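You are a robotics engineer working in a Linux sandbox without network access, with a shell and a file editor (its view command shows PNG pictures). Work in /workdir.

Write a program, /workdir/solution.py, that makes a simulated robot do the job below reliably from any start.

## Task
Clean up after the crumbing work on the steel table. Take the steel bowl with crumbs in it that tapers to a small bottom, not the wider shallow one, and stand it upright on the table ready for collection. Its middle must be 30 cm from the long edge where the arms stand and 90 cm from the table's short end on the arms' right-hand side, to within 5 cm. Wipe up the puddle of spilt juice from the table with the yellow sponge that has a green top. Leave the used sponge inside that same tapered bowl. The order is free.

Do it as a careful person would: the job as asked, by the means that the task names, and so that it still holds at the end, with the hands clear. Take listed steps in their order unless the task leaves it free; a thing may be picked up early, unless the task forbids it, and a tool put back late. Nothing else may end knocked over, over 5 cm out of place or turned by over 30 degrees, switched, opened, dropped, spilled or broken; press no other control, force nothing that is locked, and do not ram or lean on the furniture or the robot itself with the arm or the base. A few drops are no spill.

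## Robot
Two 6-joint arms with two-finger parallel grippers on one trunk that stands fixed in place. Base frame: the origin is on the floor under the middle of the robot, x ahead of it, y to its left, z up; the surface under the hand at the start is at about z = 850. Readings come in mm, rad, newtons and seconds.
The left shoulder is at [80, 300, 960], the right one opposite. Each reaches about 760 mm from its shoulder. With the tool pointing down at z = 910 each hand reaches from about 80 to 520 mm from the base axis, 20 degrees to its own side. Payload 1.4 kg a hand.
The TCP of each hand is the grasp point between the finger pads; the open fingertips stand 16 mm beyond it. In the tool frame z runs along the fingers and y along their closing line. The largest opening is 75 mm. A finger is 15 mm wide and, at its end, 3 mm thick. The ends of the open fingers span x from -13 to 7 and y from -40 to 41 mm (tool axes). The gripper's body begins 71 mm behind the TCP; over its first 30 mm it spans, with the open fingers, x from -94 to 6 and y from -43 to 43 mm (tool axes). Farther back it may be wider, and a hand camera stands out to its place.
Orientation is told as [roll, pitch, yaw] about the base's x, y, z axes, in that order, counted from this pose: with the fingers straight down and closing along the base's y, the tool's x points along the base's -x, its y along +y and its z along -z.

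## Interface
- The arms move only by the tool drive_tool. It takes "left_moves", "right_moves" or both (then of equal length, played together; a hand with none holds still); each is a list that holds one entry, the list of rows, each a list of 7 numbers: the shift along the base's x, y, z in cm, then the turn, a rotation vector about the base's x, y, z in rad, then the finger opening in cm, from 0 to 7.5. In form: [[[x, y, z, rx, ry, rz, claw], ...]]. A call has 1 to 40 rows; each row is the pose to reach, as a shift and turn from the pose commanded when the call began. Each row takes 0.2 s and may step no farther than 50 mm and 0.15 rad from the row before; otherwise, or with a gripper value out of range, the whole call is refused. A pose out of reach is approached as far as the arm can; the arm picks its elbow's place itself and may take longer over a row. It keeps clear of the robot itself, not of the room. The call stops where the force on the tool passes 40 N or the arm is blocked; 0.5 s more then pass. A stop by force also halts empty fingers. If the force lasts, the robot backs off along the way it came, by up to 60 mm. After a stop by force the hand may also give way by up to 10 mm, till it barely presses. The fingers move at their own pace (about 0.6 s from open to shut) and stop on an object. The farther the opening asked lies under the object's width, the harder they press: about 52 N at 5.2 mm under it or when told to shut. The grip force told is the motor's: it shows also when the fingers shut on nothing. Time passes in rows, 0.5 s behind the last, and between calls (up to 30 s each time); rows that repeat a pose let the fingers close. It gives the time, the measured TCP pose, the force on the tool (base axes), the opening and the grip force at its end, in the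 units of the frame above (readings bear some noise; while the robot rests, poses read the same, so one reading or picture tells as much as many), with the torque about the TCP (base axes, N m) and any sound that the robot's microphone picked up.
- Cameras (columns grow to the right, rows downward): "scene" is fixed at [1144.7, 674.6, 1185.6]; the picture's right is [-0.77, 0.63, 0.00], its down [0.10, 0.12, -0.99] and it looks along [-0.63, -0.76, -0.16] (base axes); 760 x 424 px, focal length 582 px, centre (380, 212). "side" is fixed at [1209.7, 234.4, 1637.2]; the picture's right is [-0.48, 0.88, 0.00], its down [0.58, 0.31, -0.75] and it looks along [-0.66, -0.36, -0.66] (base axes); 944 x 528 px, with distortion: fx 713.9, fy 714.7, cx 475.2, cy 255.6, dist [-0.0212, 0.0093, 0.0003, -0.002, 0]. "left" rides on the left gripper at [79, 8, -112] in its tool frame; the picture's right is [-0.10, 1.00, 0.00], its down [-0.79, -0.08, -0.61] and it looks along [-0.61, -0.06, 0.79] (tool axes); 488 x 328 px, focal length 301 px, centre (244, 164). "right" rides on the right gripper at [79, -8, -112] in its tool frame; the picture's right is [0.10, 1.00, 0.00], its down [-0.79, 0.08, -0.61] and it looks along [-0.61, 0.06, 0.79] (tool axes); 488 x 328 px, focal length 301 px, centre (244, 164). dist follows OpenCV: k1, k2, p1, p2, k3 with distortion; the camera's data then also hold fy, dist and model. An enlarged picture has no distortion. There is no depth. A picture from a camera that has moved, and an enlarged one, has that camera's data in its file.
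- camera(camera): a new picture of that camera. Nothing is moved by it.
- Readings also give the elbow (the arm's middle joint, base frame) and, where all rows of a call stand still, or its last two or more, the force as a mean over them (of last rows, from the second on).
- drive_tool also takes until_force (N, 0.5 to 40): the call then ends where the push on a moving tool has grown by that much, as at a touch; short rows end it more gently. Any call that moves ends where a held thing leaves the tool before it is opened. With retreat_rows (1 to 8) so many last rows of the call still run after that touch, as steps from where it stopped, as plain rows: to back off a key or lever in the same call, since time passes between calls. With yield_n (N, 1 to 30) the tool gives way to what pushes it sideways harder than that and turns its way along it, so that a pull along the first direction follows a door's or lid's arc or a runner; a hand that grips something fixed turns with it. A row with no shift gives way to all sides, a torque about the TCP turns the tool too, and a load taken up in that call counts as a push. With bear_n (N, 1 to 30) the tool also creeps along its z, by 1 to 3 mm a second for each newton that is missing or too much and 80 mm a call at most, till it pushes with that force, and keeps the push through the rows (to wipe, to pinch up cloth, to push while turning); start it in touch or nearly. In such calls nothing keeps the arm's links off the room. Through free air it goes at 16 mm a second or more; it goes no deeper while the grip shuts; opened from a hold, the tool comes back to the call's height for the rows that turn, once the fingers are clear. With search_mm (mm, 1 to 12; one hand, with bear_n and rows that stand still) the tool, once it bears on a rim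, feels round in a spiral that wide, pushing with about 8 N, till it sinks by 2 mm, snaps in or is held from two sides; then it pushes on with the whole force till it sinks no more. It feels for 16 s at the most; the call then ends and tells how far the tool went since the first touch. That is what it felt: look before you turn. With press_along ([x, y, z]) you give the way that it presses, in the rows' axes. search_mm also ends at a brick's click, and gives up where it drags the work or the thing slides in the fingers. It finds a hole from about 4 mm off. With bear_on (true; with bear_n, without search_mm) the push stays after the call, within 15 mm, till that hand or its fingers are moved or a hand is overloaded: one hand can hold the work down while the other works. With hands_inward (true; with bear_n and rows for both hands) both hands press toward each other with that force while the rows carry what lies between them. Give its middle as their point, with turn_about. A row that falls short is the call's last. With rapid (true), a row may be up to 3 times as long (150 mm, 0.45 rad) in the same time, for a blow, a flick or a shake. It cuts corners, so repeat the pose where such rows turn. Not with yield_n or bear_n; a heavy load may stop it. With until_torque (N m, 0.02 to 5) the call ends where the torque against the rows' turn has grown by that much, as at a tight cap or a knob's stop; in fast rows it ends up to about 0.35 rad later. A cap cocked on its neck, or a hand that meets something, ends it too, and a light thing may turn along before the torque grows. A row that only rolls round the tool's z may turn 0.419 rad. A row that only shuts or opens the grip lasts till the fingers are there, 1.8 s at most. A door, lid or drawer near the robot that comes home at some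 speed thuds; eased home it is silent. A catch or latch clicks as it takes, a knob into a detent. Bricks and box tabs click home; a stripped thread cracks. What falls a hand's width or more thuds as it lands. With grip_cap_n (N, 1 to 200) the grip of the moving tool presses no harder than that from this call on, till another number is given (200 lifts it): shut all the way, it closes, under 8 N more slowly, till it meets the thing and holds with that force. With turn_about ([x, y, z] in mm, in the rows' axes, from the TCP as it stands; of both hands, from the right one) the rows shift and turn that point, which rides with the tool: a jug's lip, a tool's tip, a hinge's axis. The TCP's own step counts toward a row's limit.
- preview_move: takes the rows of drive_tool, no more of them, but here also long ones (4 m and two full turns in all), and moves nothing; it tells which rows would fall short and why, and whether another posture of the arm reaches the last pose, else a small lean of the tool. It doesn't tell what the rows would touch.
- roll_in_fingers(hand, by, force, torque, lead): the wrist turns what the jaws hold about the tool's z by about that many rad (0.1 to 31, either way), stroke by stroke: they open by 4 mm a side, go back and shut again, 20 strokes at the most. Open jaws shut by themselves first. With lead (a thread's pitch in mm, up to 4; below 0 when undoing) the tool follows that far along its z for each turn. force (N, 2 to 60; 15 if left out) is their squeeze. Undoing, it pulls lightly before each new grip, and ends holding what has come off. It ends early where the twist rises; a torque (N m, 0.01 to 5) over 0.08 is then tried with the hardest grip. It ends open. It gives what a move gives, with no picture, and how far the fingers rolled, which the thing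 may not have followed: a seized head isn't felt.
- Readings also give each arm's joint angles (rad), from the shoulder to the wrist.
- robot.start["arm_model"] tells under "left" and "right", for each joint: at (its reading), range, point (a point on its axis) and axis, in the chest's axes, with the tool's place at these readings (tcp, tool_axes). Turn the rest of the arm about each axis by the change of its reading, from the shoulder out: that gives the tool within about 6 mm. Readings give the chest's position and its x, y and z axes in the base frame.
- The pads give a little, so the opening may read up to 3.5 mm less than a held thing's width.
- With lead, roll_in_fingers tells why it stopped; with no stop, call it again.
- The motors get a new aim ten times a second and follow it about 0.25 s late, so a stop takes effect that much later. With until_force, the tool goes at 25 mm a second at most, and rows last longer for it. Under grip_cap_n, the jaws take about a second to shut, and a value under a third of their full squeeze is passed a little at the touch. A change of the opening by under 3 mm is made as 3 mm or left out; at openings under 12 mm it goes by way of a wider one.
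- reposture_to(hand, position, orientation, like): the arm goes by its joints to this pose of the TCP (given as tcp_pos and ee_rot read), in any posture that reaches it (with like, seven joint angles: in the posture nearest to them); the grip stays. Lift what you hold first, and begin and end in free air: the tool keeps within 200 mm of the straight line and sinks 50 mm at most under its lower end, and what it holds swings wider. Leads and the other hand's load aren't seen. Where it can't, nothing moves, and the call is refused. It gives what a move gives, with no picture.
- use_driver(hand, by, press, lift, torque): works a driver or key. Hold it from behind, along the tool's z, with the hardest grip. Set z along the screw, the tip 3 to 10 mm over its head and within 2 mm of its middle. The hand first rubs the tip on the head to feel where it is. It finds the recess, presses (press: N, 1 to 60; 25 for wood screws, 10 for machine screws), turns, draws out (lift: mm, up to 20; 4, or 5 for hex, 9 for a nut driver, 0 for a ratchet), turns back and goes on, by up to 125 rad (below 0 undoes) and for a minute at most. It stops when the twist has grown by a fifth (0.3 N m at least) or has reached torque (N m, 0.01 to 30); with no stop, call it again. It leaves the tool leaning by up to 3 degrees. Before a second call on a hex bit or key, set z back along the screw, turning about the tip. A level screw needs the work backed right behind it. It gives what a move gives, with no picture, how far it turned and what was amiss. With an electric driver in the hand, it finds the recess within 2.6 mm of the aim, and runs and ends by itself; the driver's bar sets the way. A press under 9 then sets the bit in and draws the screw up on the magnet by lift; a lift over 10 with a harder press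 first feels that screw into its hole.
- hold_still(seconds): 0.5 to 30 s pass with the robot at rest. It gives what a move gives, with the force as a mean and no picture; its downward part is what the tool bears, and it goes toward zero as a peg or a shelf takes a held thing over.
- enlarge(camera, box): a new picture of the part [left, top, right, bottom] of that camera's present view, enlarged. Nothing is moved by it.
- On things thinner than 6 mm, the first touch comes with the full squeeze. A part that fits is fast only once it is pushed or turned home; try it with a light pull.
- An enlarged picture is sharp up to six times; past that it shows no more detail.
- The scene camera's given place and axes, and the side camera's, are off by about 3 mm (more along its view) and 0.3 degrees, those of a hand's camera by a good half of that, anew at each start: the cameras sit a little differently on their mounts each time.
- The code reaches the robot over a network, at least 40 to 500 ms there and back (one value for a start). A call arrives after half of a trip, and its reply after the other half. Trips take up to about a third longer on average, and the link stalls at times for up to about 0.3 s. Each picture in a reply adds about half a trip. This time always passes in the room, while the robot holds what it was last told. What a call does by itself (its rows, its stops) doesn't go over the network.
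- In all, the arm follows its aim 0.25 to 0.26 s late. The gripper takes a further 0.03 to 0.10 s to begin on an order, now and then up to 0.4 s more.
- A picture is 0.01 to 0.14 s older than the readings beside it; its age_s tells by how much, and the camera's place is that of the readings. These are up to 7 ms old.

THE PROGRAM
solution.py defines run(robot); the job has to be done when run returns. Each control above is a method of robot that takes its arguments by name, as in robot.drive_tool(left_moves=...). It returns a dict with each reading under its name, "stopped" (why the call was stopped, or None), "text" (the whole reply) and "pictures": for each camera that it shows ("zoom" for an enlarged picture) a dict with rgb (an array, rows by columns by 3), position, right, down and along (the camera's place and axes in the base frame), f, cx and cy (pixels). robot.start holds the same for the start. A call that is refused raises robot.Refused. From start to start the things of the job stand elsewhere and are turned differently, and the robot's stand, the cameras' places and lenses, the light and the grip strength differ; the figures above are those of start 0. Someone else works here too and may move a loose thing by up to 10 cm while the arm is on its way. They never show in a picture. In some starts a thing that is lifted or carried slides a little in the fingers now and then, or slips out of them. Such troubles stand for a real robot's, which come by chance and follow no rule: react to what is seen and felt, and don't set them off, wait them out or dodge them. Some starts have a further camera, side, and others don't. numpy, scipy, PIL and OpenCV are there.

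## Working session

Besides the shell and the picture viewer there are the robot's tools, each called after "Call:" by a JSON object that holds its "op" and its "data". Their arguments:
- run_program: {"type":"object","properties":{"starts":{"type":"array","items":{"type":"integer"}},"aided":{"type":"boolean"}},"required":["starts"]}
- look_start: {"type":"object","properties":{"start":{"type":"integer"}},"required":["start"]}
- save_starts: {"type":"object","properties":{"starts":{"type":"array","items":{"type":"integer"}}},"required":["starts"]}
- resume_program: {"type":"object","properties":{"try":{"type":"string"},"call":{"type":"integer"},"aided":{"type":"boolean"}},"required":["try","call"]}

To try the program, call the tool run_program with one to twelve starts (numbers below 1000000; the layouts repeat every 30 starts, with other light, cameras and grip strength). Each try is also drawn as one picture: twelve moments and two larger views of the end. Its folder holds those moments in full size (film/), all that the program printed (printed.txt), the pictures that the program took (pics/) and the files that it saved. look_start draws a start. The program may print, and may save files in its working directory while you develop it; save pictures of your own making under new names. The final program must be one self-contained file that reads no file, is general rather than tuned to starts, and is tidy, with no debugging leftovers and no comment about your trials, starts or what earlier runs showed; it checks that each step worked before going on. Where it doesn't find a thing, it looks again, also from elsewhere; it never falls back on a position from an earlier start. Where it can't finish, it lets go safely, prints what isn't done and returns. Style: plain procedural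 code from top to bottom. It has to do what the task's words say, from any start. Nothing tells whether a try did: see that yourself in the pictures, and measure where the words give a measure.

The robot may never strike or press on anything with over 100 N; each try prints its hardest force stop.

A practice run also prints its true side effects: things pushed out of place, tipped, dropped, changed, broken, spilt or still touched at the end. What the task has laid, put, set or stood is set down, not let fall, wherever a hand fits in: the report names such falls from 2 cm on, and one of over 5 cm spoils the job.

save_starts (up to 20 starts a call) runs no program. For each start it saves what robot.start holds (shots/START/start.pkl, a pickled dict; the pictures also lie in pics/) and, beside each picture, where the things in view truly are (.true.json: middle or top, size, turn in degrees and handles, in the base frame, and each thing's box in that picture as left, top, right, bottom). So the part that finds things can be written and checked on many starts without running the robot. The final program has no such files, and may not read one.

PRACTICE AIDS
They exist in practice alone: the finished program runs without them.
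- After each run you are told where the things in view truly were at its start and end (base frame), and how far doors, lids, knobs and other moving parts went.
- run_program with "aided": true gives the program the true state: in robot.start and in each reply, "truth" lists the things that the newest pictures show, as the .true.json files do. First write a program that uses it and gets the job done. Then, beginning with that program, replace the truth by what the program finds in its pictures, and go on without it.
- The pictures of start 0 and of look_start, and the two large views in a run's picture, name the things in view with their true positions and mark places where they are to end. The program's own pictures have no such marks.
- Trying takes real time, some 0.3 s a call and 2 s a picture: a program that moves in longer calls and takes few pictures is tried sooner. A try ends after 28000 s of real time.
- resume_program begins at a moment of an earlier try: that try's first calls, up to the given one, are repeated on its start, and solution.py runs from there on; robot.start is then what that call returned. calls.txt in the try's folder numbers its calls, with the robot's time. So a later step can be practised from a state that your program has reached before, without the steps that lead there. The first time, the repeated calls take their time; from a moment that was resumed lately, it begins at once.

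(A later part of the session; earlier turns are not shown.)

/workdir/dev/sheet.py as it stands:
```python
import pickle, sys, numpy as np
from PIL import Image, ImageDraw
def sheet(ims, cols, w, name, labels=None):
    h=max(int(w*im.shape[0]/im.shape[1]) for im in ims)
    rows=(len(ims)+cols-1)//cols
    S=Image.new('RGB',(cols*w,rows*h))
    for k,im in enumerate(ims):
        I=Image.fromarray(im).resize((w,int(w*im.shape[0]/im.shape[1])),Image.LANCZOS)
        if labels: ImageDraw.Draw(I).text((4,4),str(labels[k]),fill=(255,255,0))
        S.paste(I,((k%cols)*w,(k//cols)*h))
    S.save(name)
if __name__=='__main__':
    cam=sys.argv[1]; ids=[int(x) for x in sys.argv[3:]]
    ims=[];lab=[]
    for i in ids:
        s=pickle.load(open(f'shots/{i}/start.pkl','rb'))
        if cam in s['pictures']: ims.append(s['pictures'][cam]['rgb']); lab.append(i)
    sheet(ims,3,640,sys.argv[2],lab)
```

View /workdir/view/sc0.png

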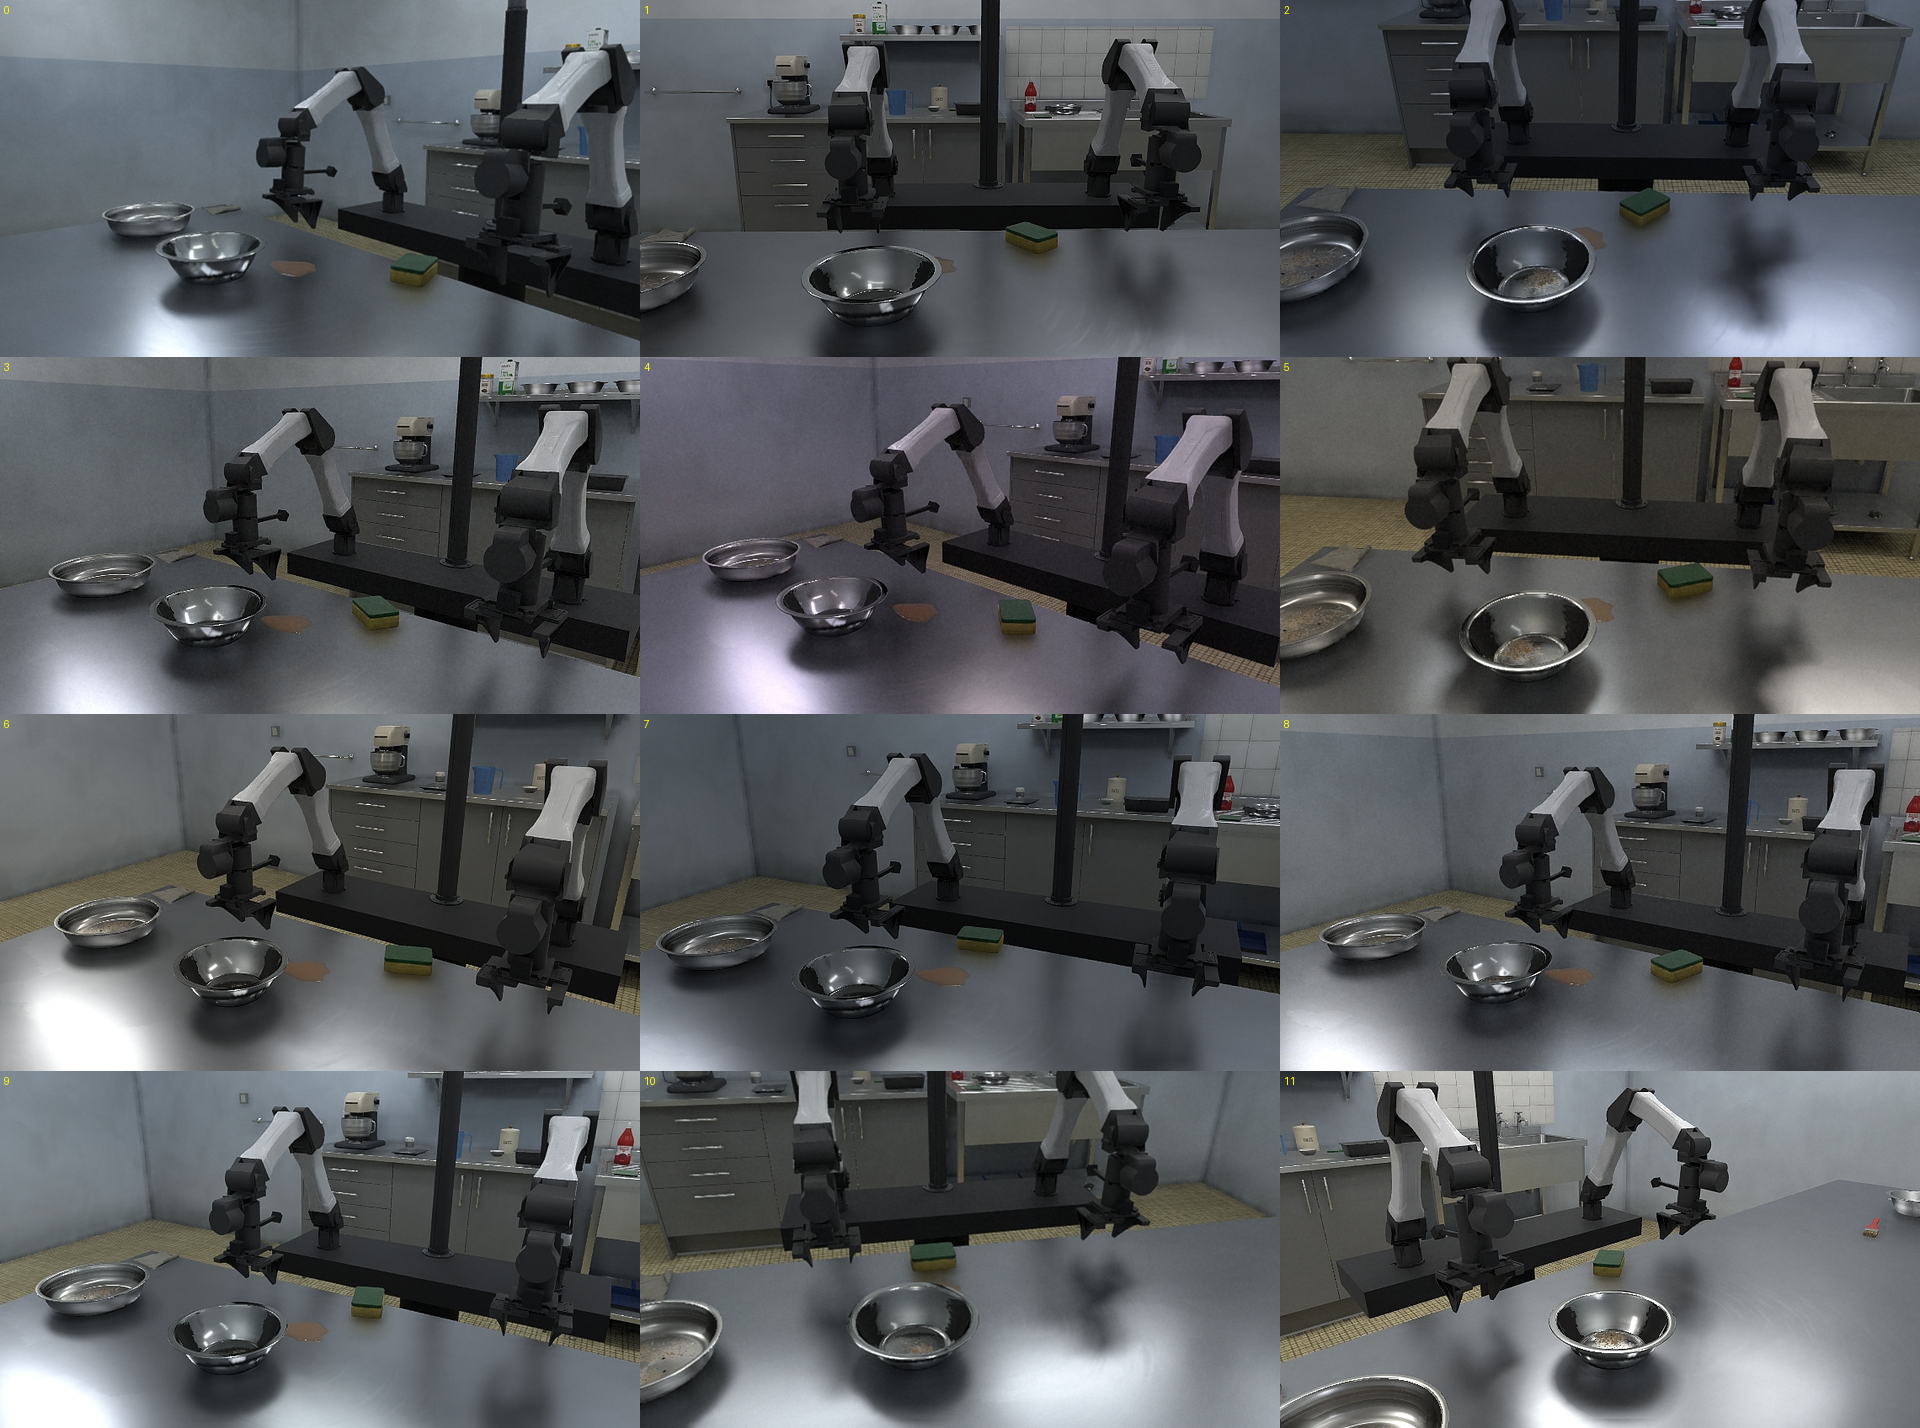

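View /workdir/view/sc1.png

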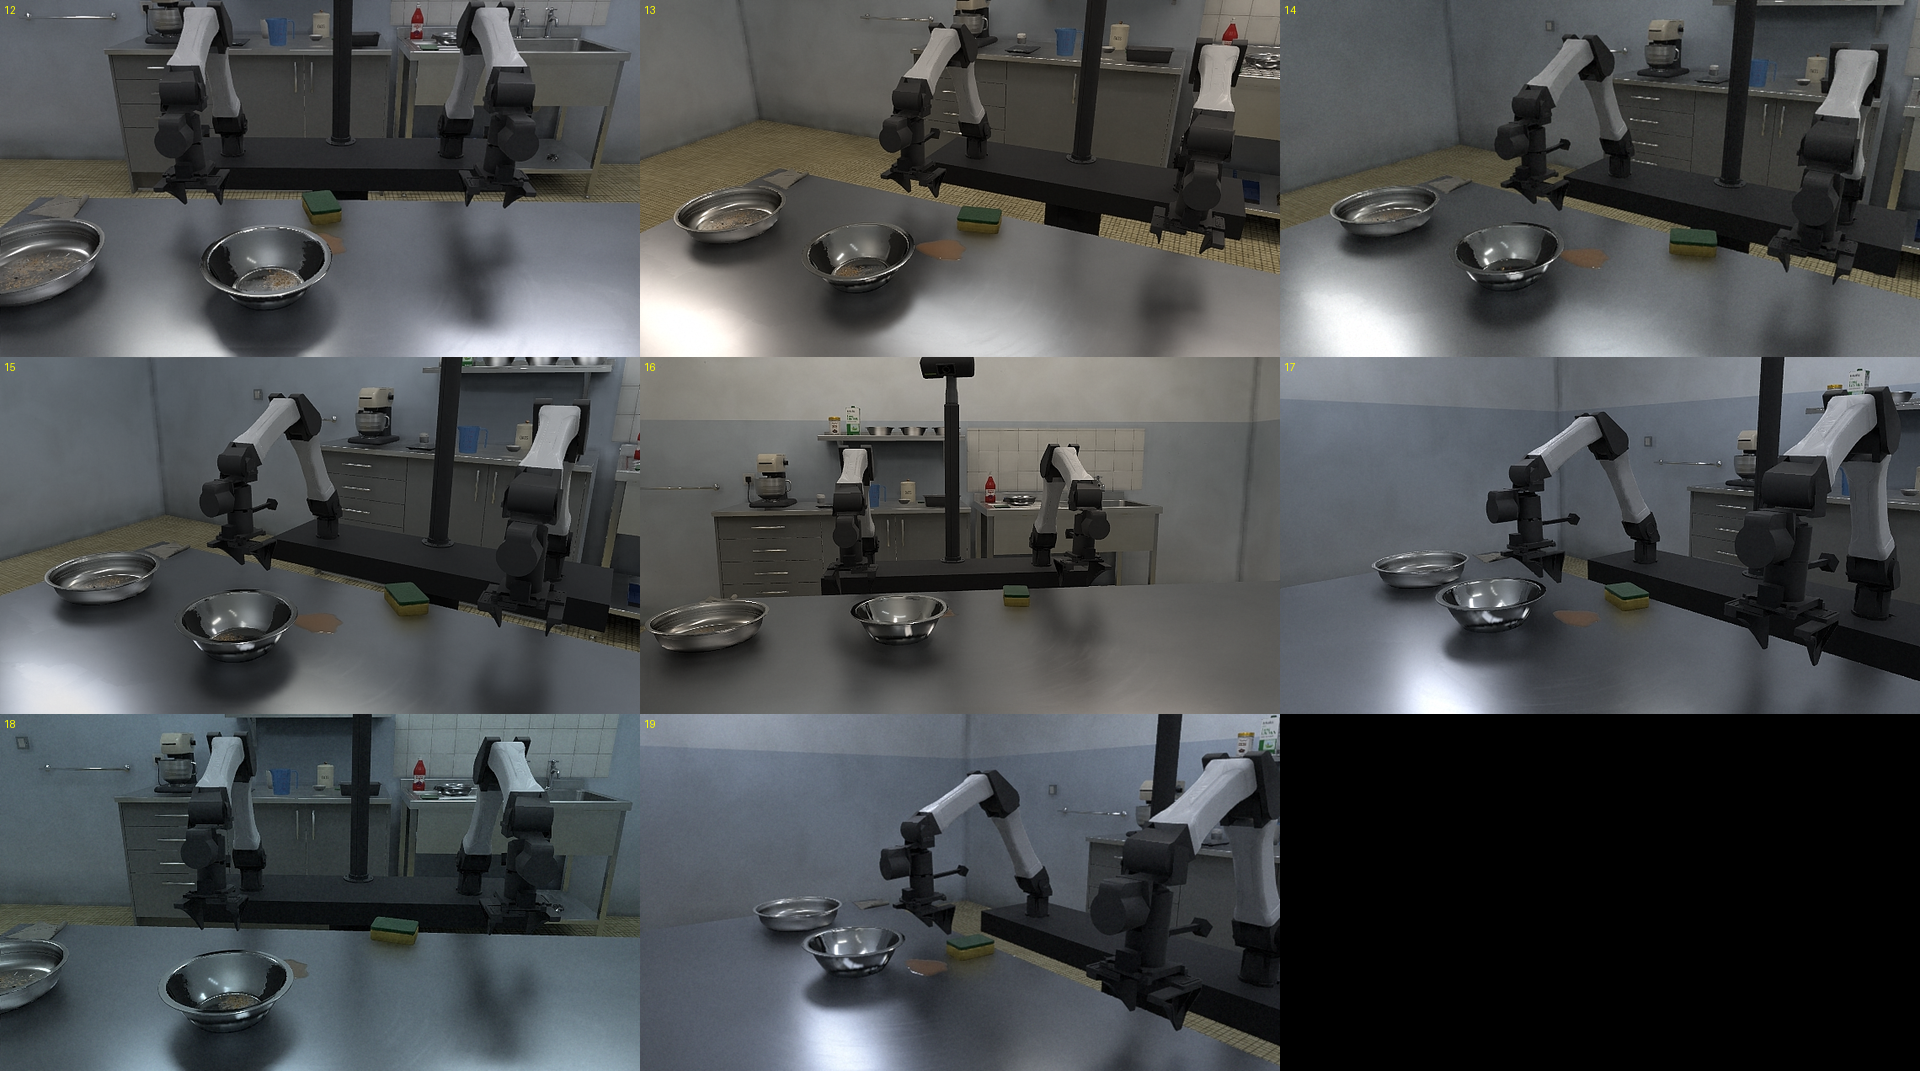

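View /workdir/view/sd0.png

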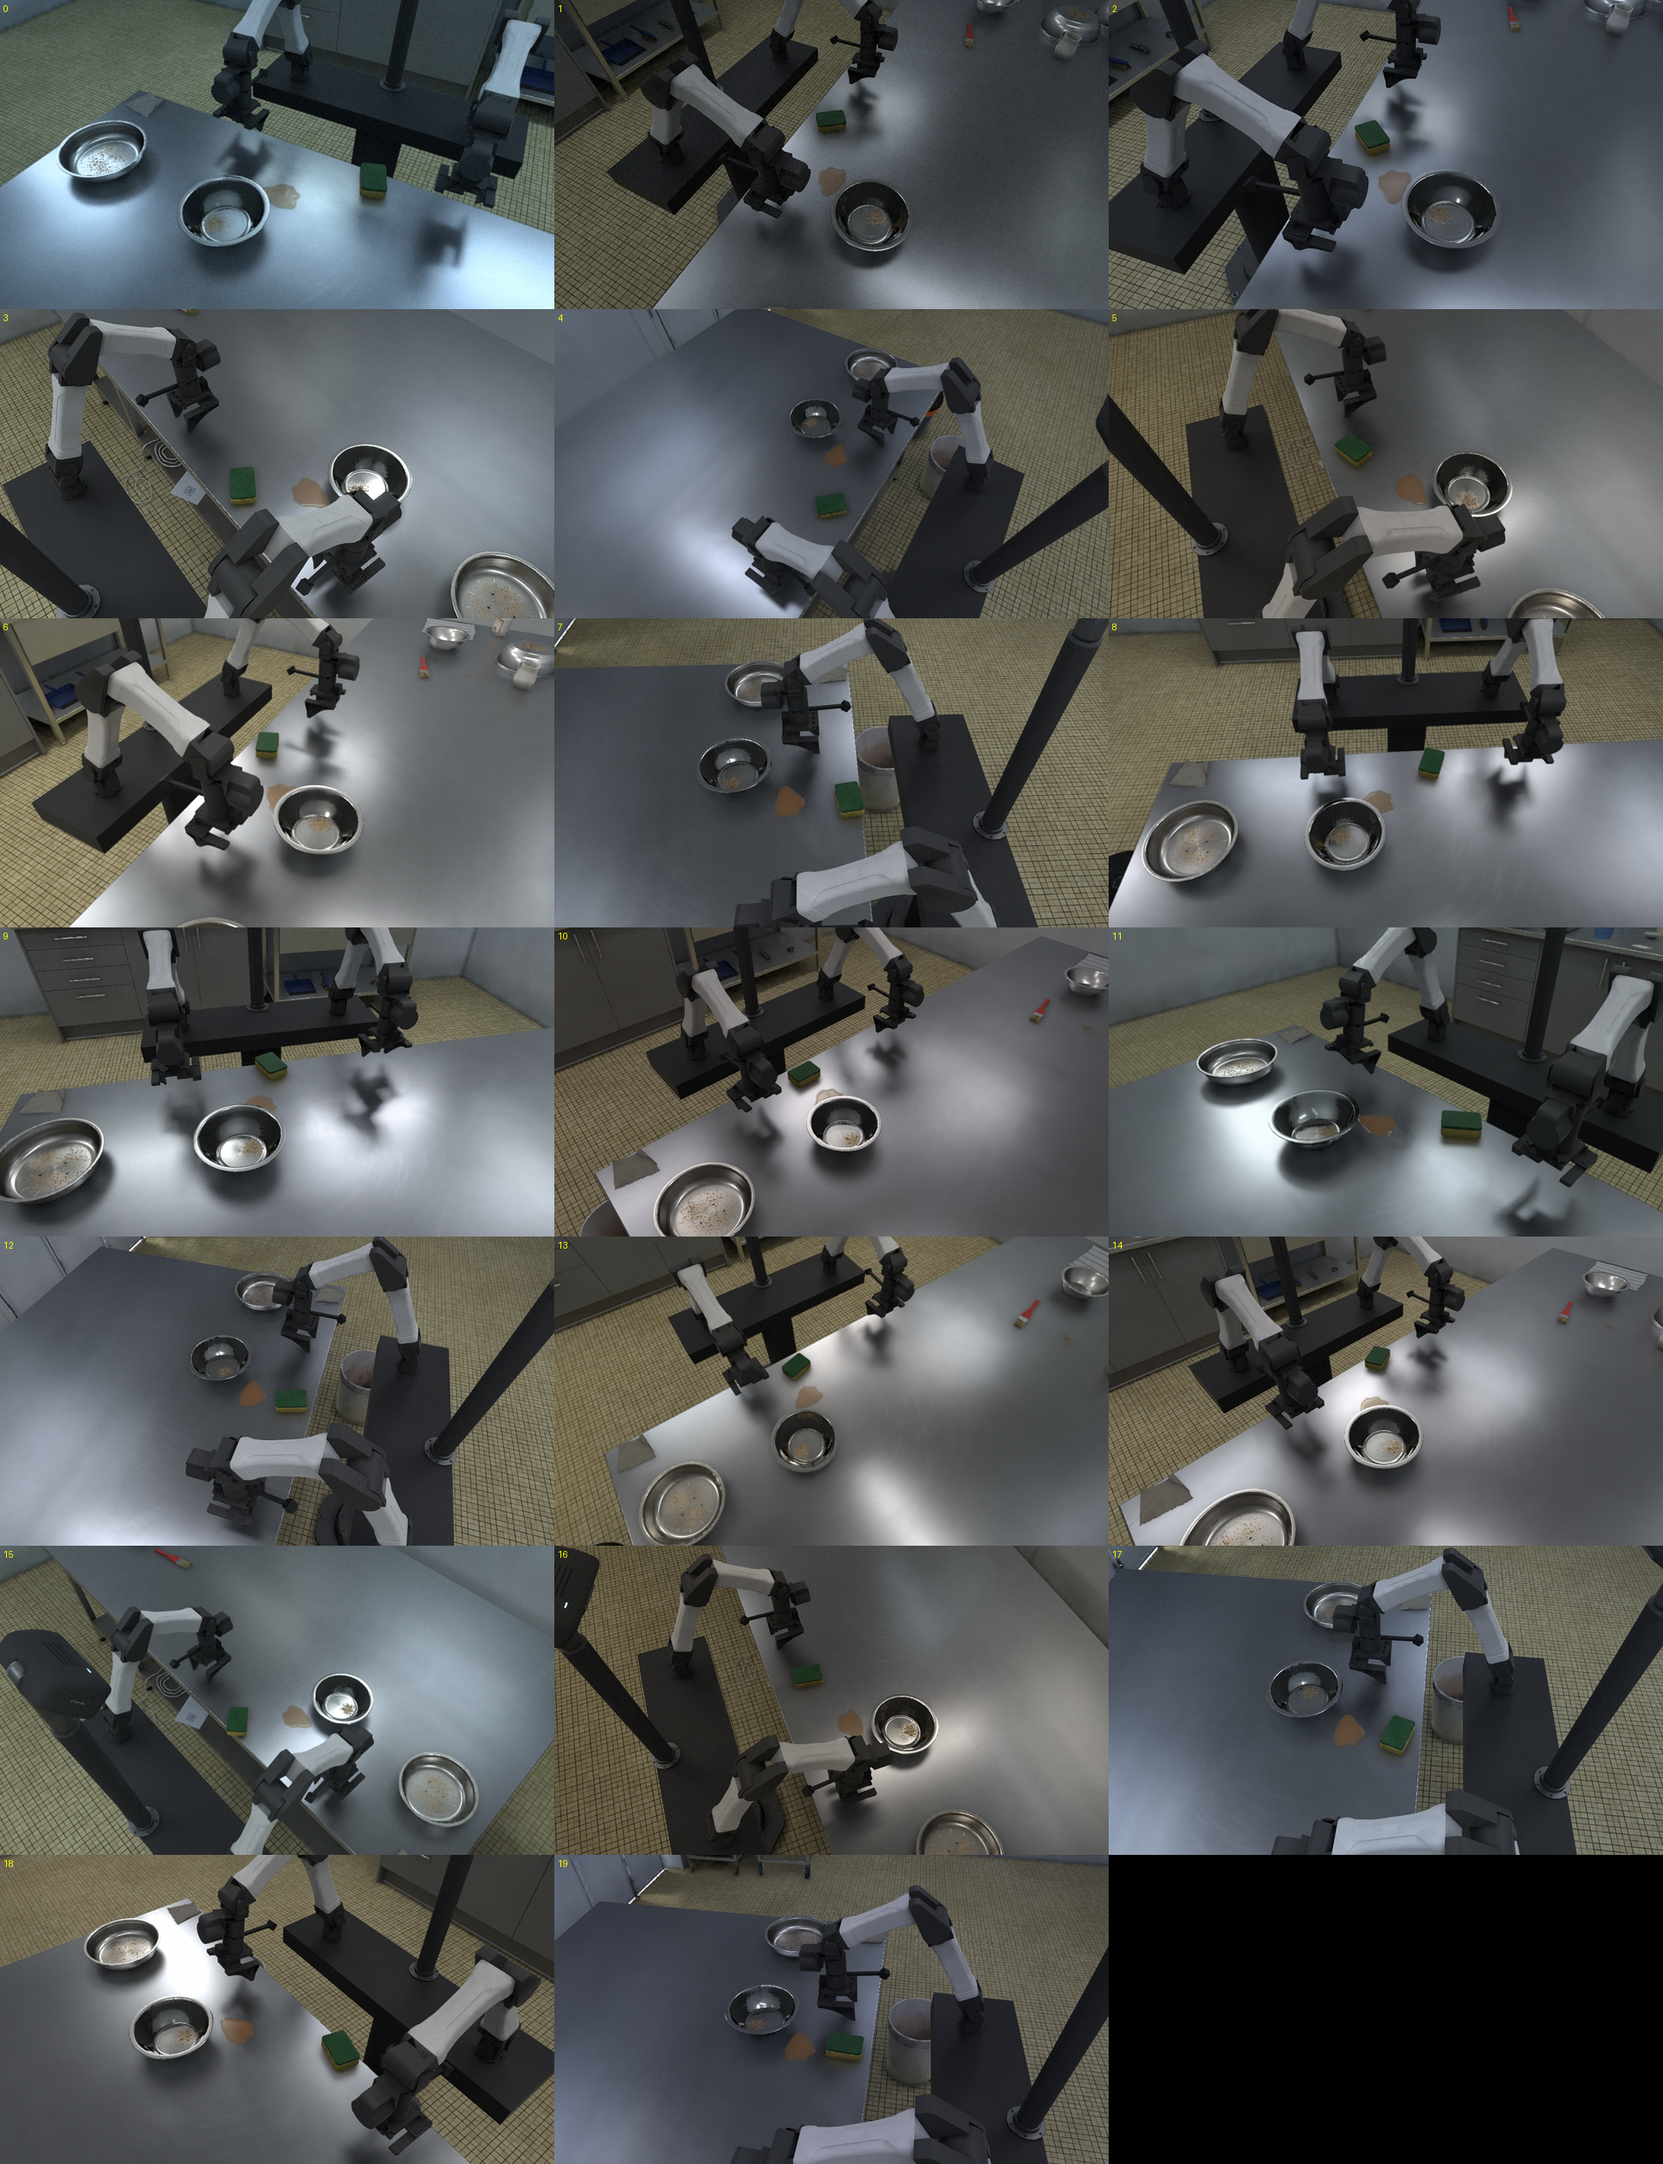

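```bash
cd /workdir; cat > solution.py <<'E'
import numpy as np, pickle
def proj(p, X):
    d=np.array(X)-p['position']; z=d@p['along']
    return p['cx']+p['f']*(d@p['right'])/z, p['cy']+p['f']*(d@p['down'])/z
def run(robot):
    s=robot.start
    print(s.keys()); print(s.get('truth'))
    log=[s]
    T={t['name']:t for t in s['truth']}
    for cam in ('scene','side'):
        p=s['pictures'][cam]
        for n,w in (('tapered steel bowl',95),('sponge',50)):
            u,v=proj(p,T[n]['centre'])
            r=robot.enlarge(camera=cam,box=[int(u-w),int(v-w*.6),int(u+w),int(v+w*.6)])
            log.append(r)
            print(r['text'], {k:(v if k!='rgb' else v.shape) for k,v in r['pictures']['zoom'].items()})
    rows=[[-0.5*k,0,3.0*k,0,0,0,7.5] for k in range(1,9)]
    r=robot.drive_tool(left_moves=[rows],right_moves=[rows]); log.append(r)
    print(r['text'], r.keys(), r['pictures'].keys())
    for c in ('left','right'):
        r=robot.camera(camera=c); log.append(r); print(r['text'], r.keys())
    r=robot.preview_move(right_moves=[[[30,0,-15,0,-0.6,0,7.5],[50,0,-15,0,-0.6,0,7.5]]]); print(r)
    r=robot.hold_still(seconds=1); print(r)
    pickle.dump(log,open('log.pkl','wb'))
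E
```

```text
(no output)
```

Call:
{"op": "run_program", "data": {"starts": [1], "aided": true}}

```text
start 1: the program ran to its end; ended at 8 s after 9 calls; force stops 0; side effects: sponge was laid on the spill, not wiped over it; picture: runs/002_start1/film.png
truly, at the start (base frame, mm): tapered steel bowl middle [684.0, -226.0, 880.0], turned -3.0 degrees; steel table top [930.0, 50.0, 850.0], turned -90.0 degrees; sponge middle [421.0, 57.0, 866.0]; large shallow steel bowl middle [641.0, -630.0, 875.0], turned -90.0 degrees; wiping rag middle [400.0, -720.0, 855.0], its own corners [[365.0, -792.0, 852.0], [336.0, -774.0, 851.0], [331.0, -749.0, 860.0], [409.0, -797.0, 851.0]], 30% lying open
truly, at the end (base frame, mm): tapered steel bowl middle [684.0, -226.0, 880.0], turned -3.0 degrees; steel table top [930.0, 50.0, 850.0], turned -90.0 degrees; sponge middle [421.0, 57.0, 866.0]; large shallow steel bowl middle [641.0, -630.0, 875.0], turned -90.0 degrees; wiping rag middle [400.0, -720.0, 855.0], its own corners [[365.0, -792.0, 852.0], [336.0, -774.0, 851.0], [331.0, -749.0, 860.0], [409.0, -797.0, 851.0]], 30% lying open
.6]\nleft_ee_rot: [-0.009, 0.016, 0.005]\nleft_contact_force: [0.3, -0.8, -1.0]\nleft_mean force: [0.18, -0.31, -1.54]\nleft_moment: [-0.01, -0.01, 0.01]\nleft_width: 75.1\nleft_gripper_force: 0.1\nleft_joint angles: [-0.01, 0.361, 0.0, 1.265, 1.531, 1.562, -0.005]\nleft_elbow: [172.9, 301.1, 1207.0]\nright_tcp_pos: [377.8, -300.7, 1015.6]\nright_ee_rot: [0.007, -0.002, 0.0]\nright_contact_force: [-0.8, -0.1, -1.4]\nright_mean force: [-0.59, -0.09, -2.05]\nright_moment: [0.01, -0.06, -0.03]\nright_width: 75.1\nright_gripper_force: 0.0\nright_joint angles: [-0.005, 0.363, 0.0, 1.251, 1.524, 1.564, -0.005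]\nright_elbow: [174.0, -301.0, 1207.1]\nchest position: [0.2, 0.0, 960.2]\nchest axes: [[1.0, 0.0, 0.0], [0.0, 1.0, 0.0], [0.0, 0.0, 1.0]]', 'time': 8.0, 'left_tcp_pos': [373.4, 301.8, 1013.6], 'left_ee_rot': [-0.009, 0.016, 0.005], 'left_contact_force': [0.3, -0.8, -1.0], 'left_mean force': [0.18, -0.31, -1.54], 'left_moment': [-0.01, -0.01, 0.01], 'left_width': 75.1, 'left_gripper_force': 0.1, 'left_joint angles': [-0.01, 0.361, 0.0, 1.265, 1.531, 1.562, -0.005], 'left_elbow': [172.9, 301.1, 1207.0], 'right_tcp_pos': [377.8, -300.7, 1015.6], 'right_ee_rot': [0.007, -0.002, 0.0], 'right_contact_force': [-0.8, -0.1, -1.4], 'right_mean force': [-0.59, -0.09, -2.05], 'right_moment': [0.01, -0.06, -0.03], 'right_width': 75.1, 'right_gripper_force': 0.0, 'right_joint angles': [-0.005, 0.363, 0.0, 1.251, 1.524, 1.564, -0.005], 'right_elbow': [174.0, -301.0, 1207.1], 'chest position': [0.2, 0.0, 960.2], 'chest axes': [[1.0, 0.0, 0.0], [0.0, 1.0, 0.0], [0.0, 0.0, 1.0]], 'truth': [{'name': 'tapered steel bowl', 'centre': [684.0, -226.0, 880.0], 'size': [208.0, 208.0, 61.0], 'yaw': -3.0, 'tilt': 0, 'foot_top_z': [850.0, 911.0]}, {'name': 'steel table', 'top': [930.0, 50.0, 850.0], 'size': [1640.0, 1140.0], 'yaw': -90.0}, {'name': 'sponge', 'centre': [421.0, 57.0, 866.0], 'corners': [[475.0, 61.0, 879.0], [438.0, 108.0, 853.0], [367.0, 53.0, 853.0], [404.0, 6.0, 867.0]], 'top_z': 882.0}, {'name': 'large shallow steel bowl', 'centre': [641.0, -630.0, 875.0], 'size': [231.0, 231.0, 51.0], 'yaw': -90.0, 'tilt': 0, 'foot_top_z': [850.0, 901.0]}, {'name': 'wiping rag', 'centre': [400.0, -720.0, 855.0], 'corners': [[479.0, -760.0, 859.0], [445.0, -662.0, 860.0], [334.0, -673.0, 860.0], [336.0, -774.0, 851.0]], 'top_z': 868.0, 'own_corners': [[365.0, -792.0, 852.0], [336.0, -774.0, 851.0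], [331.0, -749.0, 860.0], [409.0, -797.0, 851.0]], 'lies_open': 0.3}], 'pictures': {}}
```

```bash
cd /workdir; ls -R runs/002_start1; cut -c1-700 runs/002_start1/printed.txt | head -120; cat runs/002_start1/calls.txt
```

```text
runs/002_start1:
calls.txt
film
film.png
log.pkl
pics
printed.txt
solution.py

runs/002_start1/film:
00_0s.png
01_0s.png
02_0s.png
03_5s.png
04_5s.png
05_5s.png
06_5s.png
07_5s.png
08_5s.png
09_8s.png
10_8s.png
11_8s.png

runs/002_start1/pics:
000_left.json
000_left.png
000_right.json
000_right.png
000_scene.json
000_scene.png
000_side.json
000_side.png
001_zoom.json
001_zoom.png
002_zoom.json
002_zoom.png
003_zoom.json
003_zoom.png
004_zoom.json
004_zoom.png
006_left.json
006_left.png
007_right.json
007_right.png
dict_keys(['stopped', 'text', 'time', 'left_tcp_pos', 'left_ee_rot', 'left_contact_force', 'left_moment', 'left_width', 'left_gripper_force', 'left_joint angles', 'left_elbow', 'right_tcp_pos', 'right_ee_rot', 'right_contact_force', 'right_moment', 'right_width', 'right_gripper_force', 'right_joint angles', 'right_elbow', 'chest position', 'chest axes', 'truth', 'pictures', 'arm_model'])
[{'name': 'tapered steel bowl', 'centre': [684.0, -226.0, 880.0], 'size': [208.0, 208.0, 61.0], 'yaw': -3.0, 'tilt': 0, 'foot_top_z': [850.0, 911.0]}, {'name': 'steel table', 'top': [930.0, 50.0, 850.0], 'size': [1640.0, 1140.0], 'yaw': -90.0}, {'name': 'sponge', 'centre': [421.0, 57.0, 866.0], 'corners': [[475.0, 61.0, 879.0], [438.0, 108.0, 853.0], [367.0, 53.0, 853.0], [404.0, 6.0, 867.0]], 'top_z': 882.0}, {'name': 'large shallow steel bowl', 'centre': [641.0, -630.0, 875.0], 'size': [231.0, 231.0, 51.0], 'yaw': -90.0, 'tilt': 0, 'foot_top_z': [850.0, 901.0]}, {'name': 'wiping rag', 'centre': [400.0, -720.0, 855.0], 'corners': [[479.0, -760.0, 859.0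], [445.0, -662.0, 860.0], [334.0, -673
3.72 times; it has an f, cx and cy of its own {'position': array([1380.1, -102.4, 1222.5]), 'right': array([0.0129, 0.9999, 0.    ]), 'down': array([ 0.2292, -0.003 , -0.9734]), 'along': array([-0.9733,  0.0126, -0.2292]), 'f': 2166.4, 'cx': 763.1, 'cy': -286.4, 'age_s': 0.12, 'rgb': (424, 760, 3)}
7.07 times; it has an f, cx and cy of its own {'position': array([1380.1, -102.4, 1222.5]), 'right': array([0.0129, 0.9999, 0.    ]), 'down': array([ 0.2292, -0.003 , -0.9734]), 'along': array([-0.9733,  0.0126, -0.2292]), 'f': 4116.1, 'cx': -213.6, 'cy': -296.8, 'age_s': 0.103, 'rgb': (424, 760, 3)}
4.56 times; it has an f, cx and cy of its own {'position': array([ 785.6, -644.3, 1649.7]), 'right': array([0.8895, 0.457 , 0.    ]), 'down': array([ 0.3473, -0.6761, -0.6498]), 'along': array([-0.297 ,  0.578 , -0.7601]), 'f': 2557.7, 'cx': 169.4, 'cy': -280.2, 'age_s': 0.078, 'rgb': (523, 944, 3)}
8.72 times; it has an f, cx and cy of its own {'position': array([ 785.6, -644.3, 1649.7]), 'right': array([0.8895, 0.457 , 0.    ]), 'down': array([ 0.3473, -0.6761, -0.6498]), 'along': array([-0.297 ,  0.578 , -0.7601]), 'f': 4884.2, 'cx': 490.7, 'cy': 667.7, 'age_s': 0.128, 'rgb': (523, 944, 3)}
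time: 4.3
left_tcp_pos: [373.3, 301.8, 1013.3]
left_ee_rot: [-0.009, 0.017, 0.005]
left_contact_force: [0.0, -0.4, -2.4]
left_moment: [0.0, -0.03, 0.02]
left_width: 75.1
left_gripper_force: 0.1
left_joint angles: [-0.01, 0.361, 0.0, 1.267, 1.531, 1.562, -0.005]
left_elbow: [172.9, 301.1, 1207.0]
left hand out of reach, approached as far as the arm can: row 5 (row 5: joint 4 at its end (1 is at the shoulder); short by 17.0 mm and 0.0 rad)
right_tcp_pos: [376.9, -300.3, 1014.8]
right_ee_rot: [0.007, 0.002, 0.0]
right_contact_force: [-5.6, 0.8, -3.7]
right_moment: [-0.04, -0.14, 0.02]
right_width: 75.1
right_gripper_force: 0.1
right_joint angles: [-0.005, 0.363, 0.0, 1.255, 1.525, 1.564, -0.005]
right_elbow: [174.2, -300.1, 1207.0]
right hand out of reach, approached as far as the arm can: row 5 (row 5: joint 4 at its end (1 is at the shoulder); short by 16.0 mm and 0.0 rad)
left joints allow a turn about the tool's z of: [2.094, -2.094]
right joints allow a turn about the tool's z of: [2.094, -2.094]
chest position: [0.2, 0.0, 960.2]
chest axes: [[1.0, 0.0, 0.0], [0.0, 1.0, 0.0], [0.0, 0.0, 1.0]] dict_keys(['stopped', 'text', 'time', 'left_tcp_pos', 'left_ee_rot', 'left_contact_force', 'left_moment', 'left_width', 'left_gripper_force', 'left_joint angles', 'left_elbow', 'left hand out of reach, approached as far as the arm can', 'right_tcp_pos', 'right_ee_rot', 'right_contact_force', 'right_moment', 'right_width', 'right_gripper_force', 'right_joint angles', 'right_elbow', 'right hand out of reach, approached as far as the arm can', "left joints allow a turn about the tool's z of", "right joints allow a turn about the tool's z of", 'chest position', 'chest axes', 'truth', 'pictures']) dict_keys([])
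taken dict_keys(['stopped', 'text', 'taken', 'truth', 'pictures'])
taken dict_keys(['stopped', 'text', 'taken', 'truth', 'pictures'])
{'stopped': None, 'text': 'right hand would fall short: row 2 (row 2: the arm is stretched; short by 194.0 mm and 0.0 rad; no clear posture reaches the last pose from here)', 'right hand would fall short': 'row 2 (row 2: the arm is stretched; short by 194.0 mm and 0.0 rad; no clear posture reaches the last pose from here)', 'truth': [{'name': 'tapered steel bowl', 'centre': [684.0, -226.0, 880.0], 'size': [208.0, 208.0, 61.0], 'yaw': -3.0, 'tilt': 0, 'foot_top_z': [850.0, 911.0]}, {'name': 'steel table', 'top': [930.0, 50.0, 850.0], 'size': [1640.0, 1140.0], 'yaw': -90.0}, {'name': 'sponge', 'centre': [421.0, 57.0, 866.0], 'corners': [[475.0, 61.0, 879.0], [438.0, 108.0, 853.0], [367.0, 53.0
{'stopped': None, 'text': 'time: 8.0\nleft_tcp_pos: [373.4, 301.8, 1013.6]\nleft_ee_rot: [-0.009, 0.016, 0.005]\nleft_contact_force: [0.3, -0.8, -1.0]\nleft_mean force: [0.18, -0.31, -1.54]\nleft_moment: [-0.01, -0.01, 0.01]\nleft_width: 75.1\nleft_gripper_force: 0.1\nleft_joint angles: [-0.01, 0.361, 0.0, 1.265, 1.531, 1.562, -0.005]\nleft_elbow: [172.9, 301.1, 1207.0]\nright_tcp_pos: [377.8, -300.7, 1015.6]\nright_ee_rot: [0.007, -0.002, 0.0]\nright_contact_force: [-0.8, -0.1, -1.4]\nright_mean force: [-0.59, -0.09, -2.05]\nright_moment: [0.01, -0.06, -0.03]\nright_width: 75.1\nright_gripper_force: 0.0\nright_joint angles: [-0.005, 0.363, 0.0, 1.251, 1.524, 1.564, -0.005]\nright_elbow: [17
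1 0.3 s enlarge
2 0.9 s enlarge
3 1.5 s enlarge
4 2.2 s enlarge
5 4.3 s drive_tool
6 4.8 s camera
7 5.4 s camera
8 6.0 s preview_move
9 8.0 s hold_still
```

```bash
cd /workdir; python3 - <<'E'
import sys; sys.path.insert(0,'dev')
from sheet import sheet
from PIL import Image; import numpy as np
d='runs/002_start1/pics/'
sheet([np.array(Image.open(d+n+'.png').convert('RGB')) for n in ['001_zoom','002_zoom','003_zoom','004_zoom','006_left','007_right']],2,800,'view/a.png')
E
```

```text
(no output)
```

View /workdir/view/a.png

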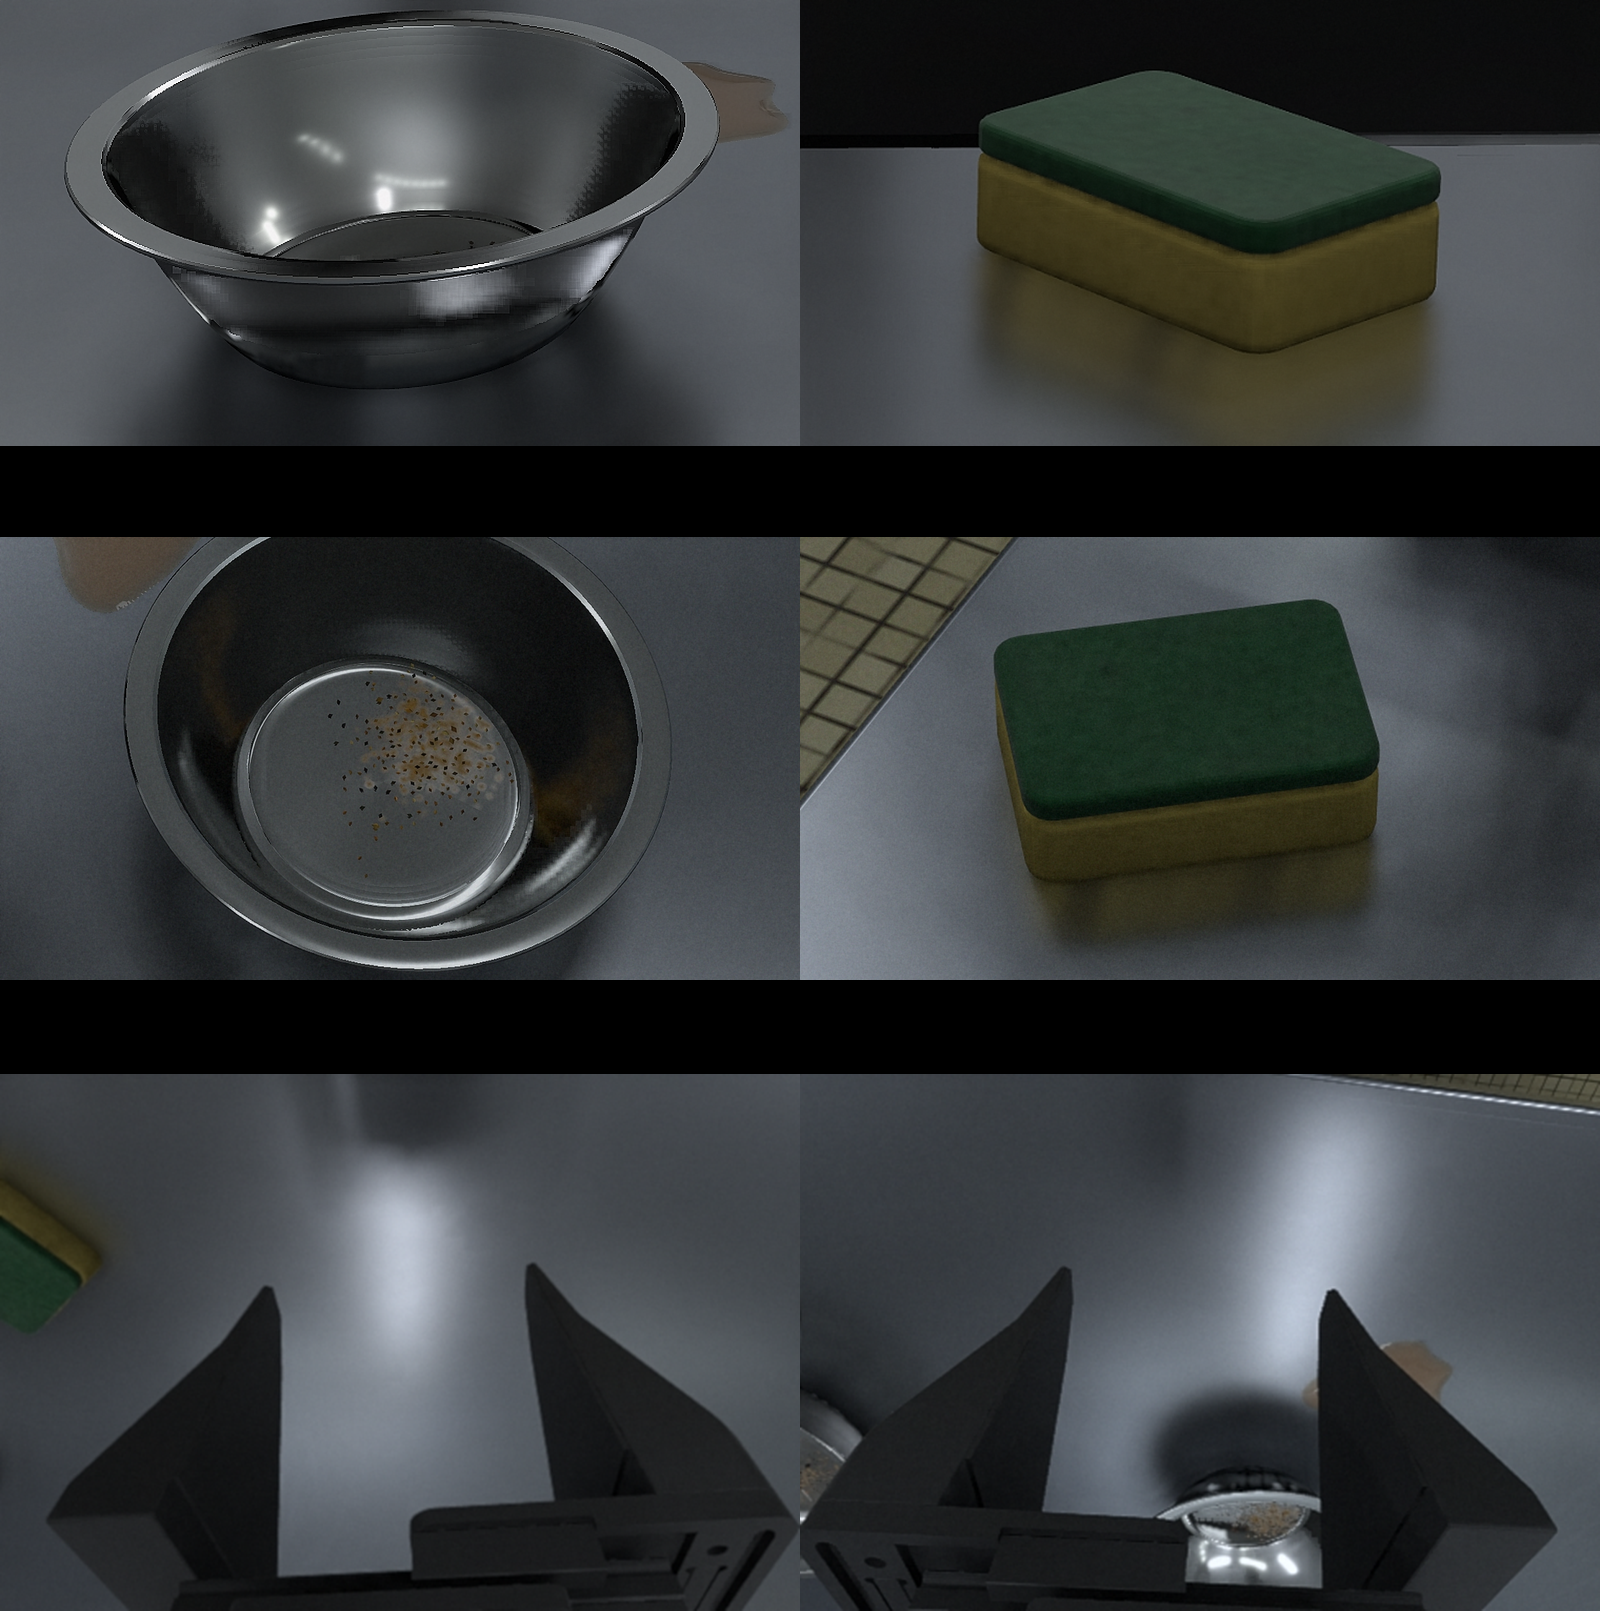

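```bash
cd /workdir; cat > dev/kin.py <<'E'
import numpy as np, pickle
from scipy.spatial.transform import Rotation as Rot
from scipy.optimize import least_squares
R0=np.diag([-1.,1,-1])
def fk(m,q,chest=np.array([0,0,960.])):
    R=np.eye(3); t=np.zeros(3)
    for i in range(7):
        a=np.array(m['axis'][i]); 
        if not a.any(): continue
        a=a/np.linalg.norm(a); p=np.array(m['point'][i])
        Q=Rot.from_rotvec(a*(q[i]-m['at'][i])).as_matrix()
        t=t+R@(p-Q@p); R=R@Q
    return chest+t+R@np.array(m['tcp']), R@np.array(m['tool_axes']).T
def ik(m,p,R,q0=None):
    idx=[0,1,3,4,5,6]; rg=np.array(m['range'])[idx]
    q=np.array(m['at'] if q0 is None else q0,float)
    def f(x):
        qq=q.copy(); qq[idx]=x
        pp,RR=fk(m,qq)
        return np.r_[pp-p,200*Rot.from_matrix(RR@R.T).as_rotvec()]
    r=least_squares(f,np.clip(q[idx],rg[:,0]+1e-3,rg[:,1]-1e-3),bounds=(rg[:,0],rg[:,1]))
    q[idx]=r.x
    return q,np.linalg.norm(r.fun)
def tool(yaw,tilt,roll=0):
    return Rot.from_euler('z',yaw).as_matrix()@Rot.from_euler('y',-tilt).as_matrix()@R0@Rot.from_euler('z',roll).as_matrix()
if __name__=='__main__':
    s=pickle.load(open('shots/0/start.pkl','rb')); m=s['arm_model']['right']
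    print(fk(m,m['at']))
    for z in (865,900,950,1000,1050,1100,1200):
        out=[]
        for td in (0,10,20,30,40,50,60,70):
            ok=[];q=None
            for r in range(100,800,10):
                qq,e=ik(m,np.array([60+r,-300,z]),tool(0,np.radians(td)),q)
                if e<1: ok.append(r); q=qq
            out.append(f'{td}:{ok[0]}-{ok[-1]}' if ok else f'{td}:none')
        print(z,out)
E
time python3 dev/kin.py
python3 - <<'E'
import pickle,numpy as np,cv2
L=pickle.load(open('runs/002_start1/log.pkl','rb'))
def proj(p,X):
    d=np.array(X)-p['position']; z=d@p['along']
    return np.stack([p['cx']+p['f']*(d@p['right'])/z, p['cy']+p['f']*(d@p['down'])/z],-1)
ims=[]
for k in (1,3):
    p=L[k]['pictures']['zoom']; im=cv2.resize(p['rgb'],None,fx=1.5,fy=1.5).copy()
    im=np.clip(im*1.5,0,255).astype(np.uint8)
    a=np.linspace(0,2*np.pi,120)
    for r,z,c in ((104,911,(255,0,0)),(92,911,(0,255,0)),(57,850,(0,255,255)),(76,880,(255,255,0))):
        uv=proj(p,np.stack([684+r*np.cos(a),-226+r*np.sin(a),z+0*a],-1))*1.5
        for u,v in uv: cv2.circle(im,(int(u),int(v)),1,c,-1)
    ims.append(im)
w=max(i.shape[1] for i in ims)
cv2.imwrite('view/a.png',np.vstack([np.pad(i,((0,0),(0,w-i.shape[1]),(0,0))) for i in ims])[...,::-1])
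E
```

```text
(array([ 393.6, -299.8,  884. ]), array([[-0.9999, -0.0016, -0.0139],
       [-0.0018,  0.9999,  0.0107],
       [ 0.0139,  0.0107, -0.9998]]))
865 ['0:100-470', '10:100-510', '20:100-550', '30:100-600', '40:110-640', '50:150-680', '60:270-710', '70:310-740']
900 ['0:100-450', '10:100-500', '20:100-540', '30:100-590', '40:100-630', '50:100-670', '60:180-710', '70:290-740']
950 ['0:100-410', '10:100-470', '20:100-520', '30:100-570', '40:100-610', '50:100-660', '60:160-700', '70:200-730']
1000 ['0:100-350', '10:100-430', '20:100-490', '30:100-540', '40:100-590', '50:100-640', '60:110-680', '70:140-720']
1050 ['0:none', '10:150-360', '20:100-450', '30:100-500', '40:100-560', '50:100-610', '60:100-660', '70:120-700']
1100 ['0:none', '10:none', '20:190-370', '30:120-460', '40:100-520', '50:100-570', '60:100-620', '70:100-670']
1200 ['0:none', '10:none', '20:none', '30:none', '40:220-370', '50:130-460', '60:100-530', '70:100-590']
real	0m47.029s
user	0m46.841s
sys	0m0.084s
```

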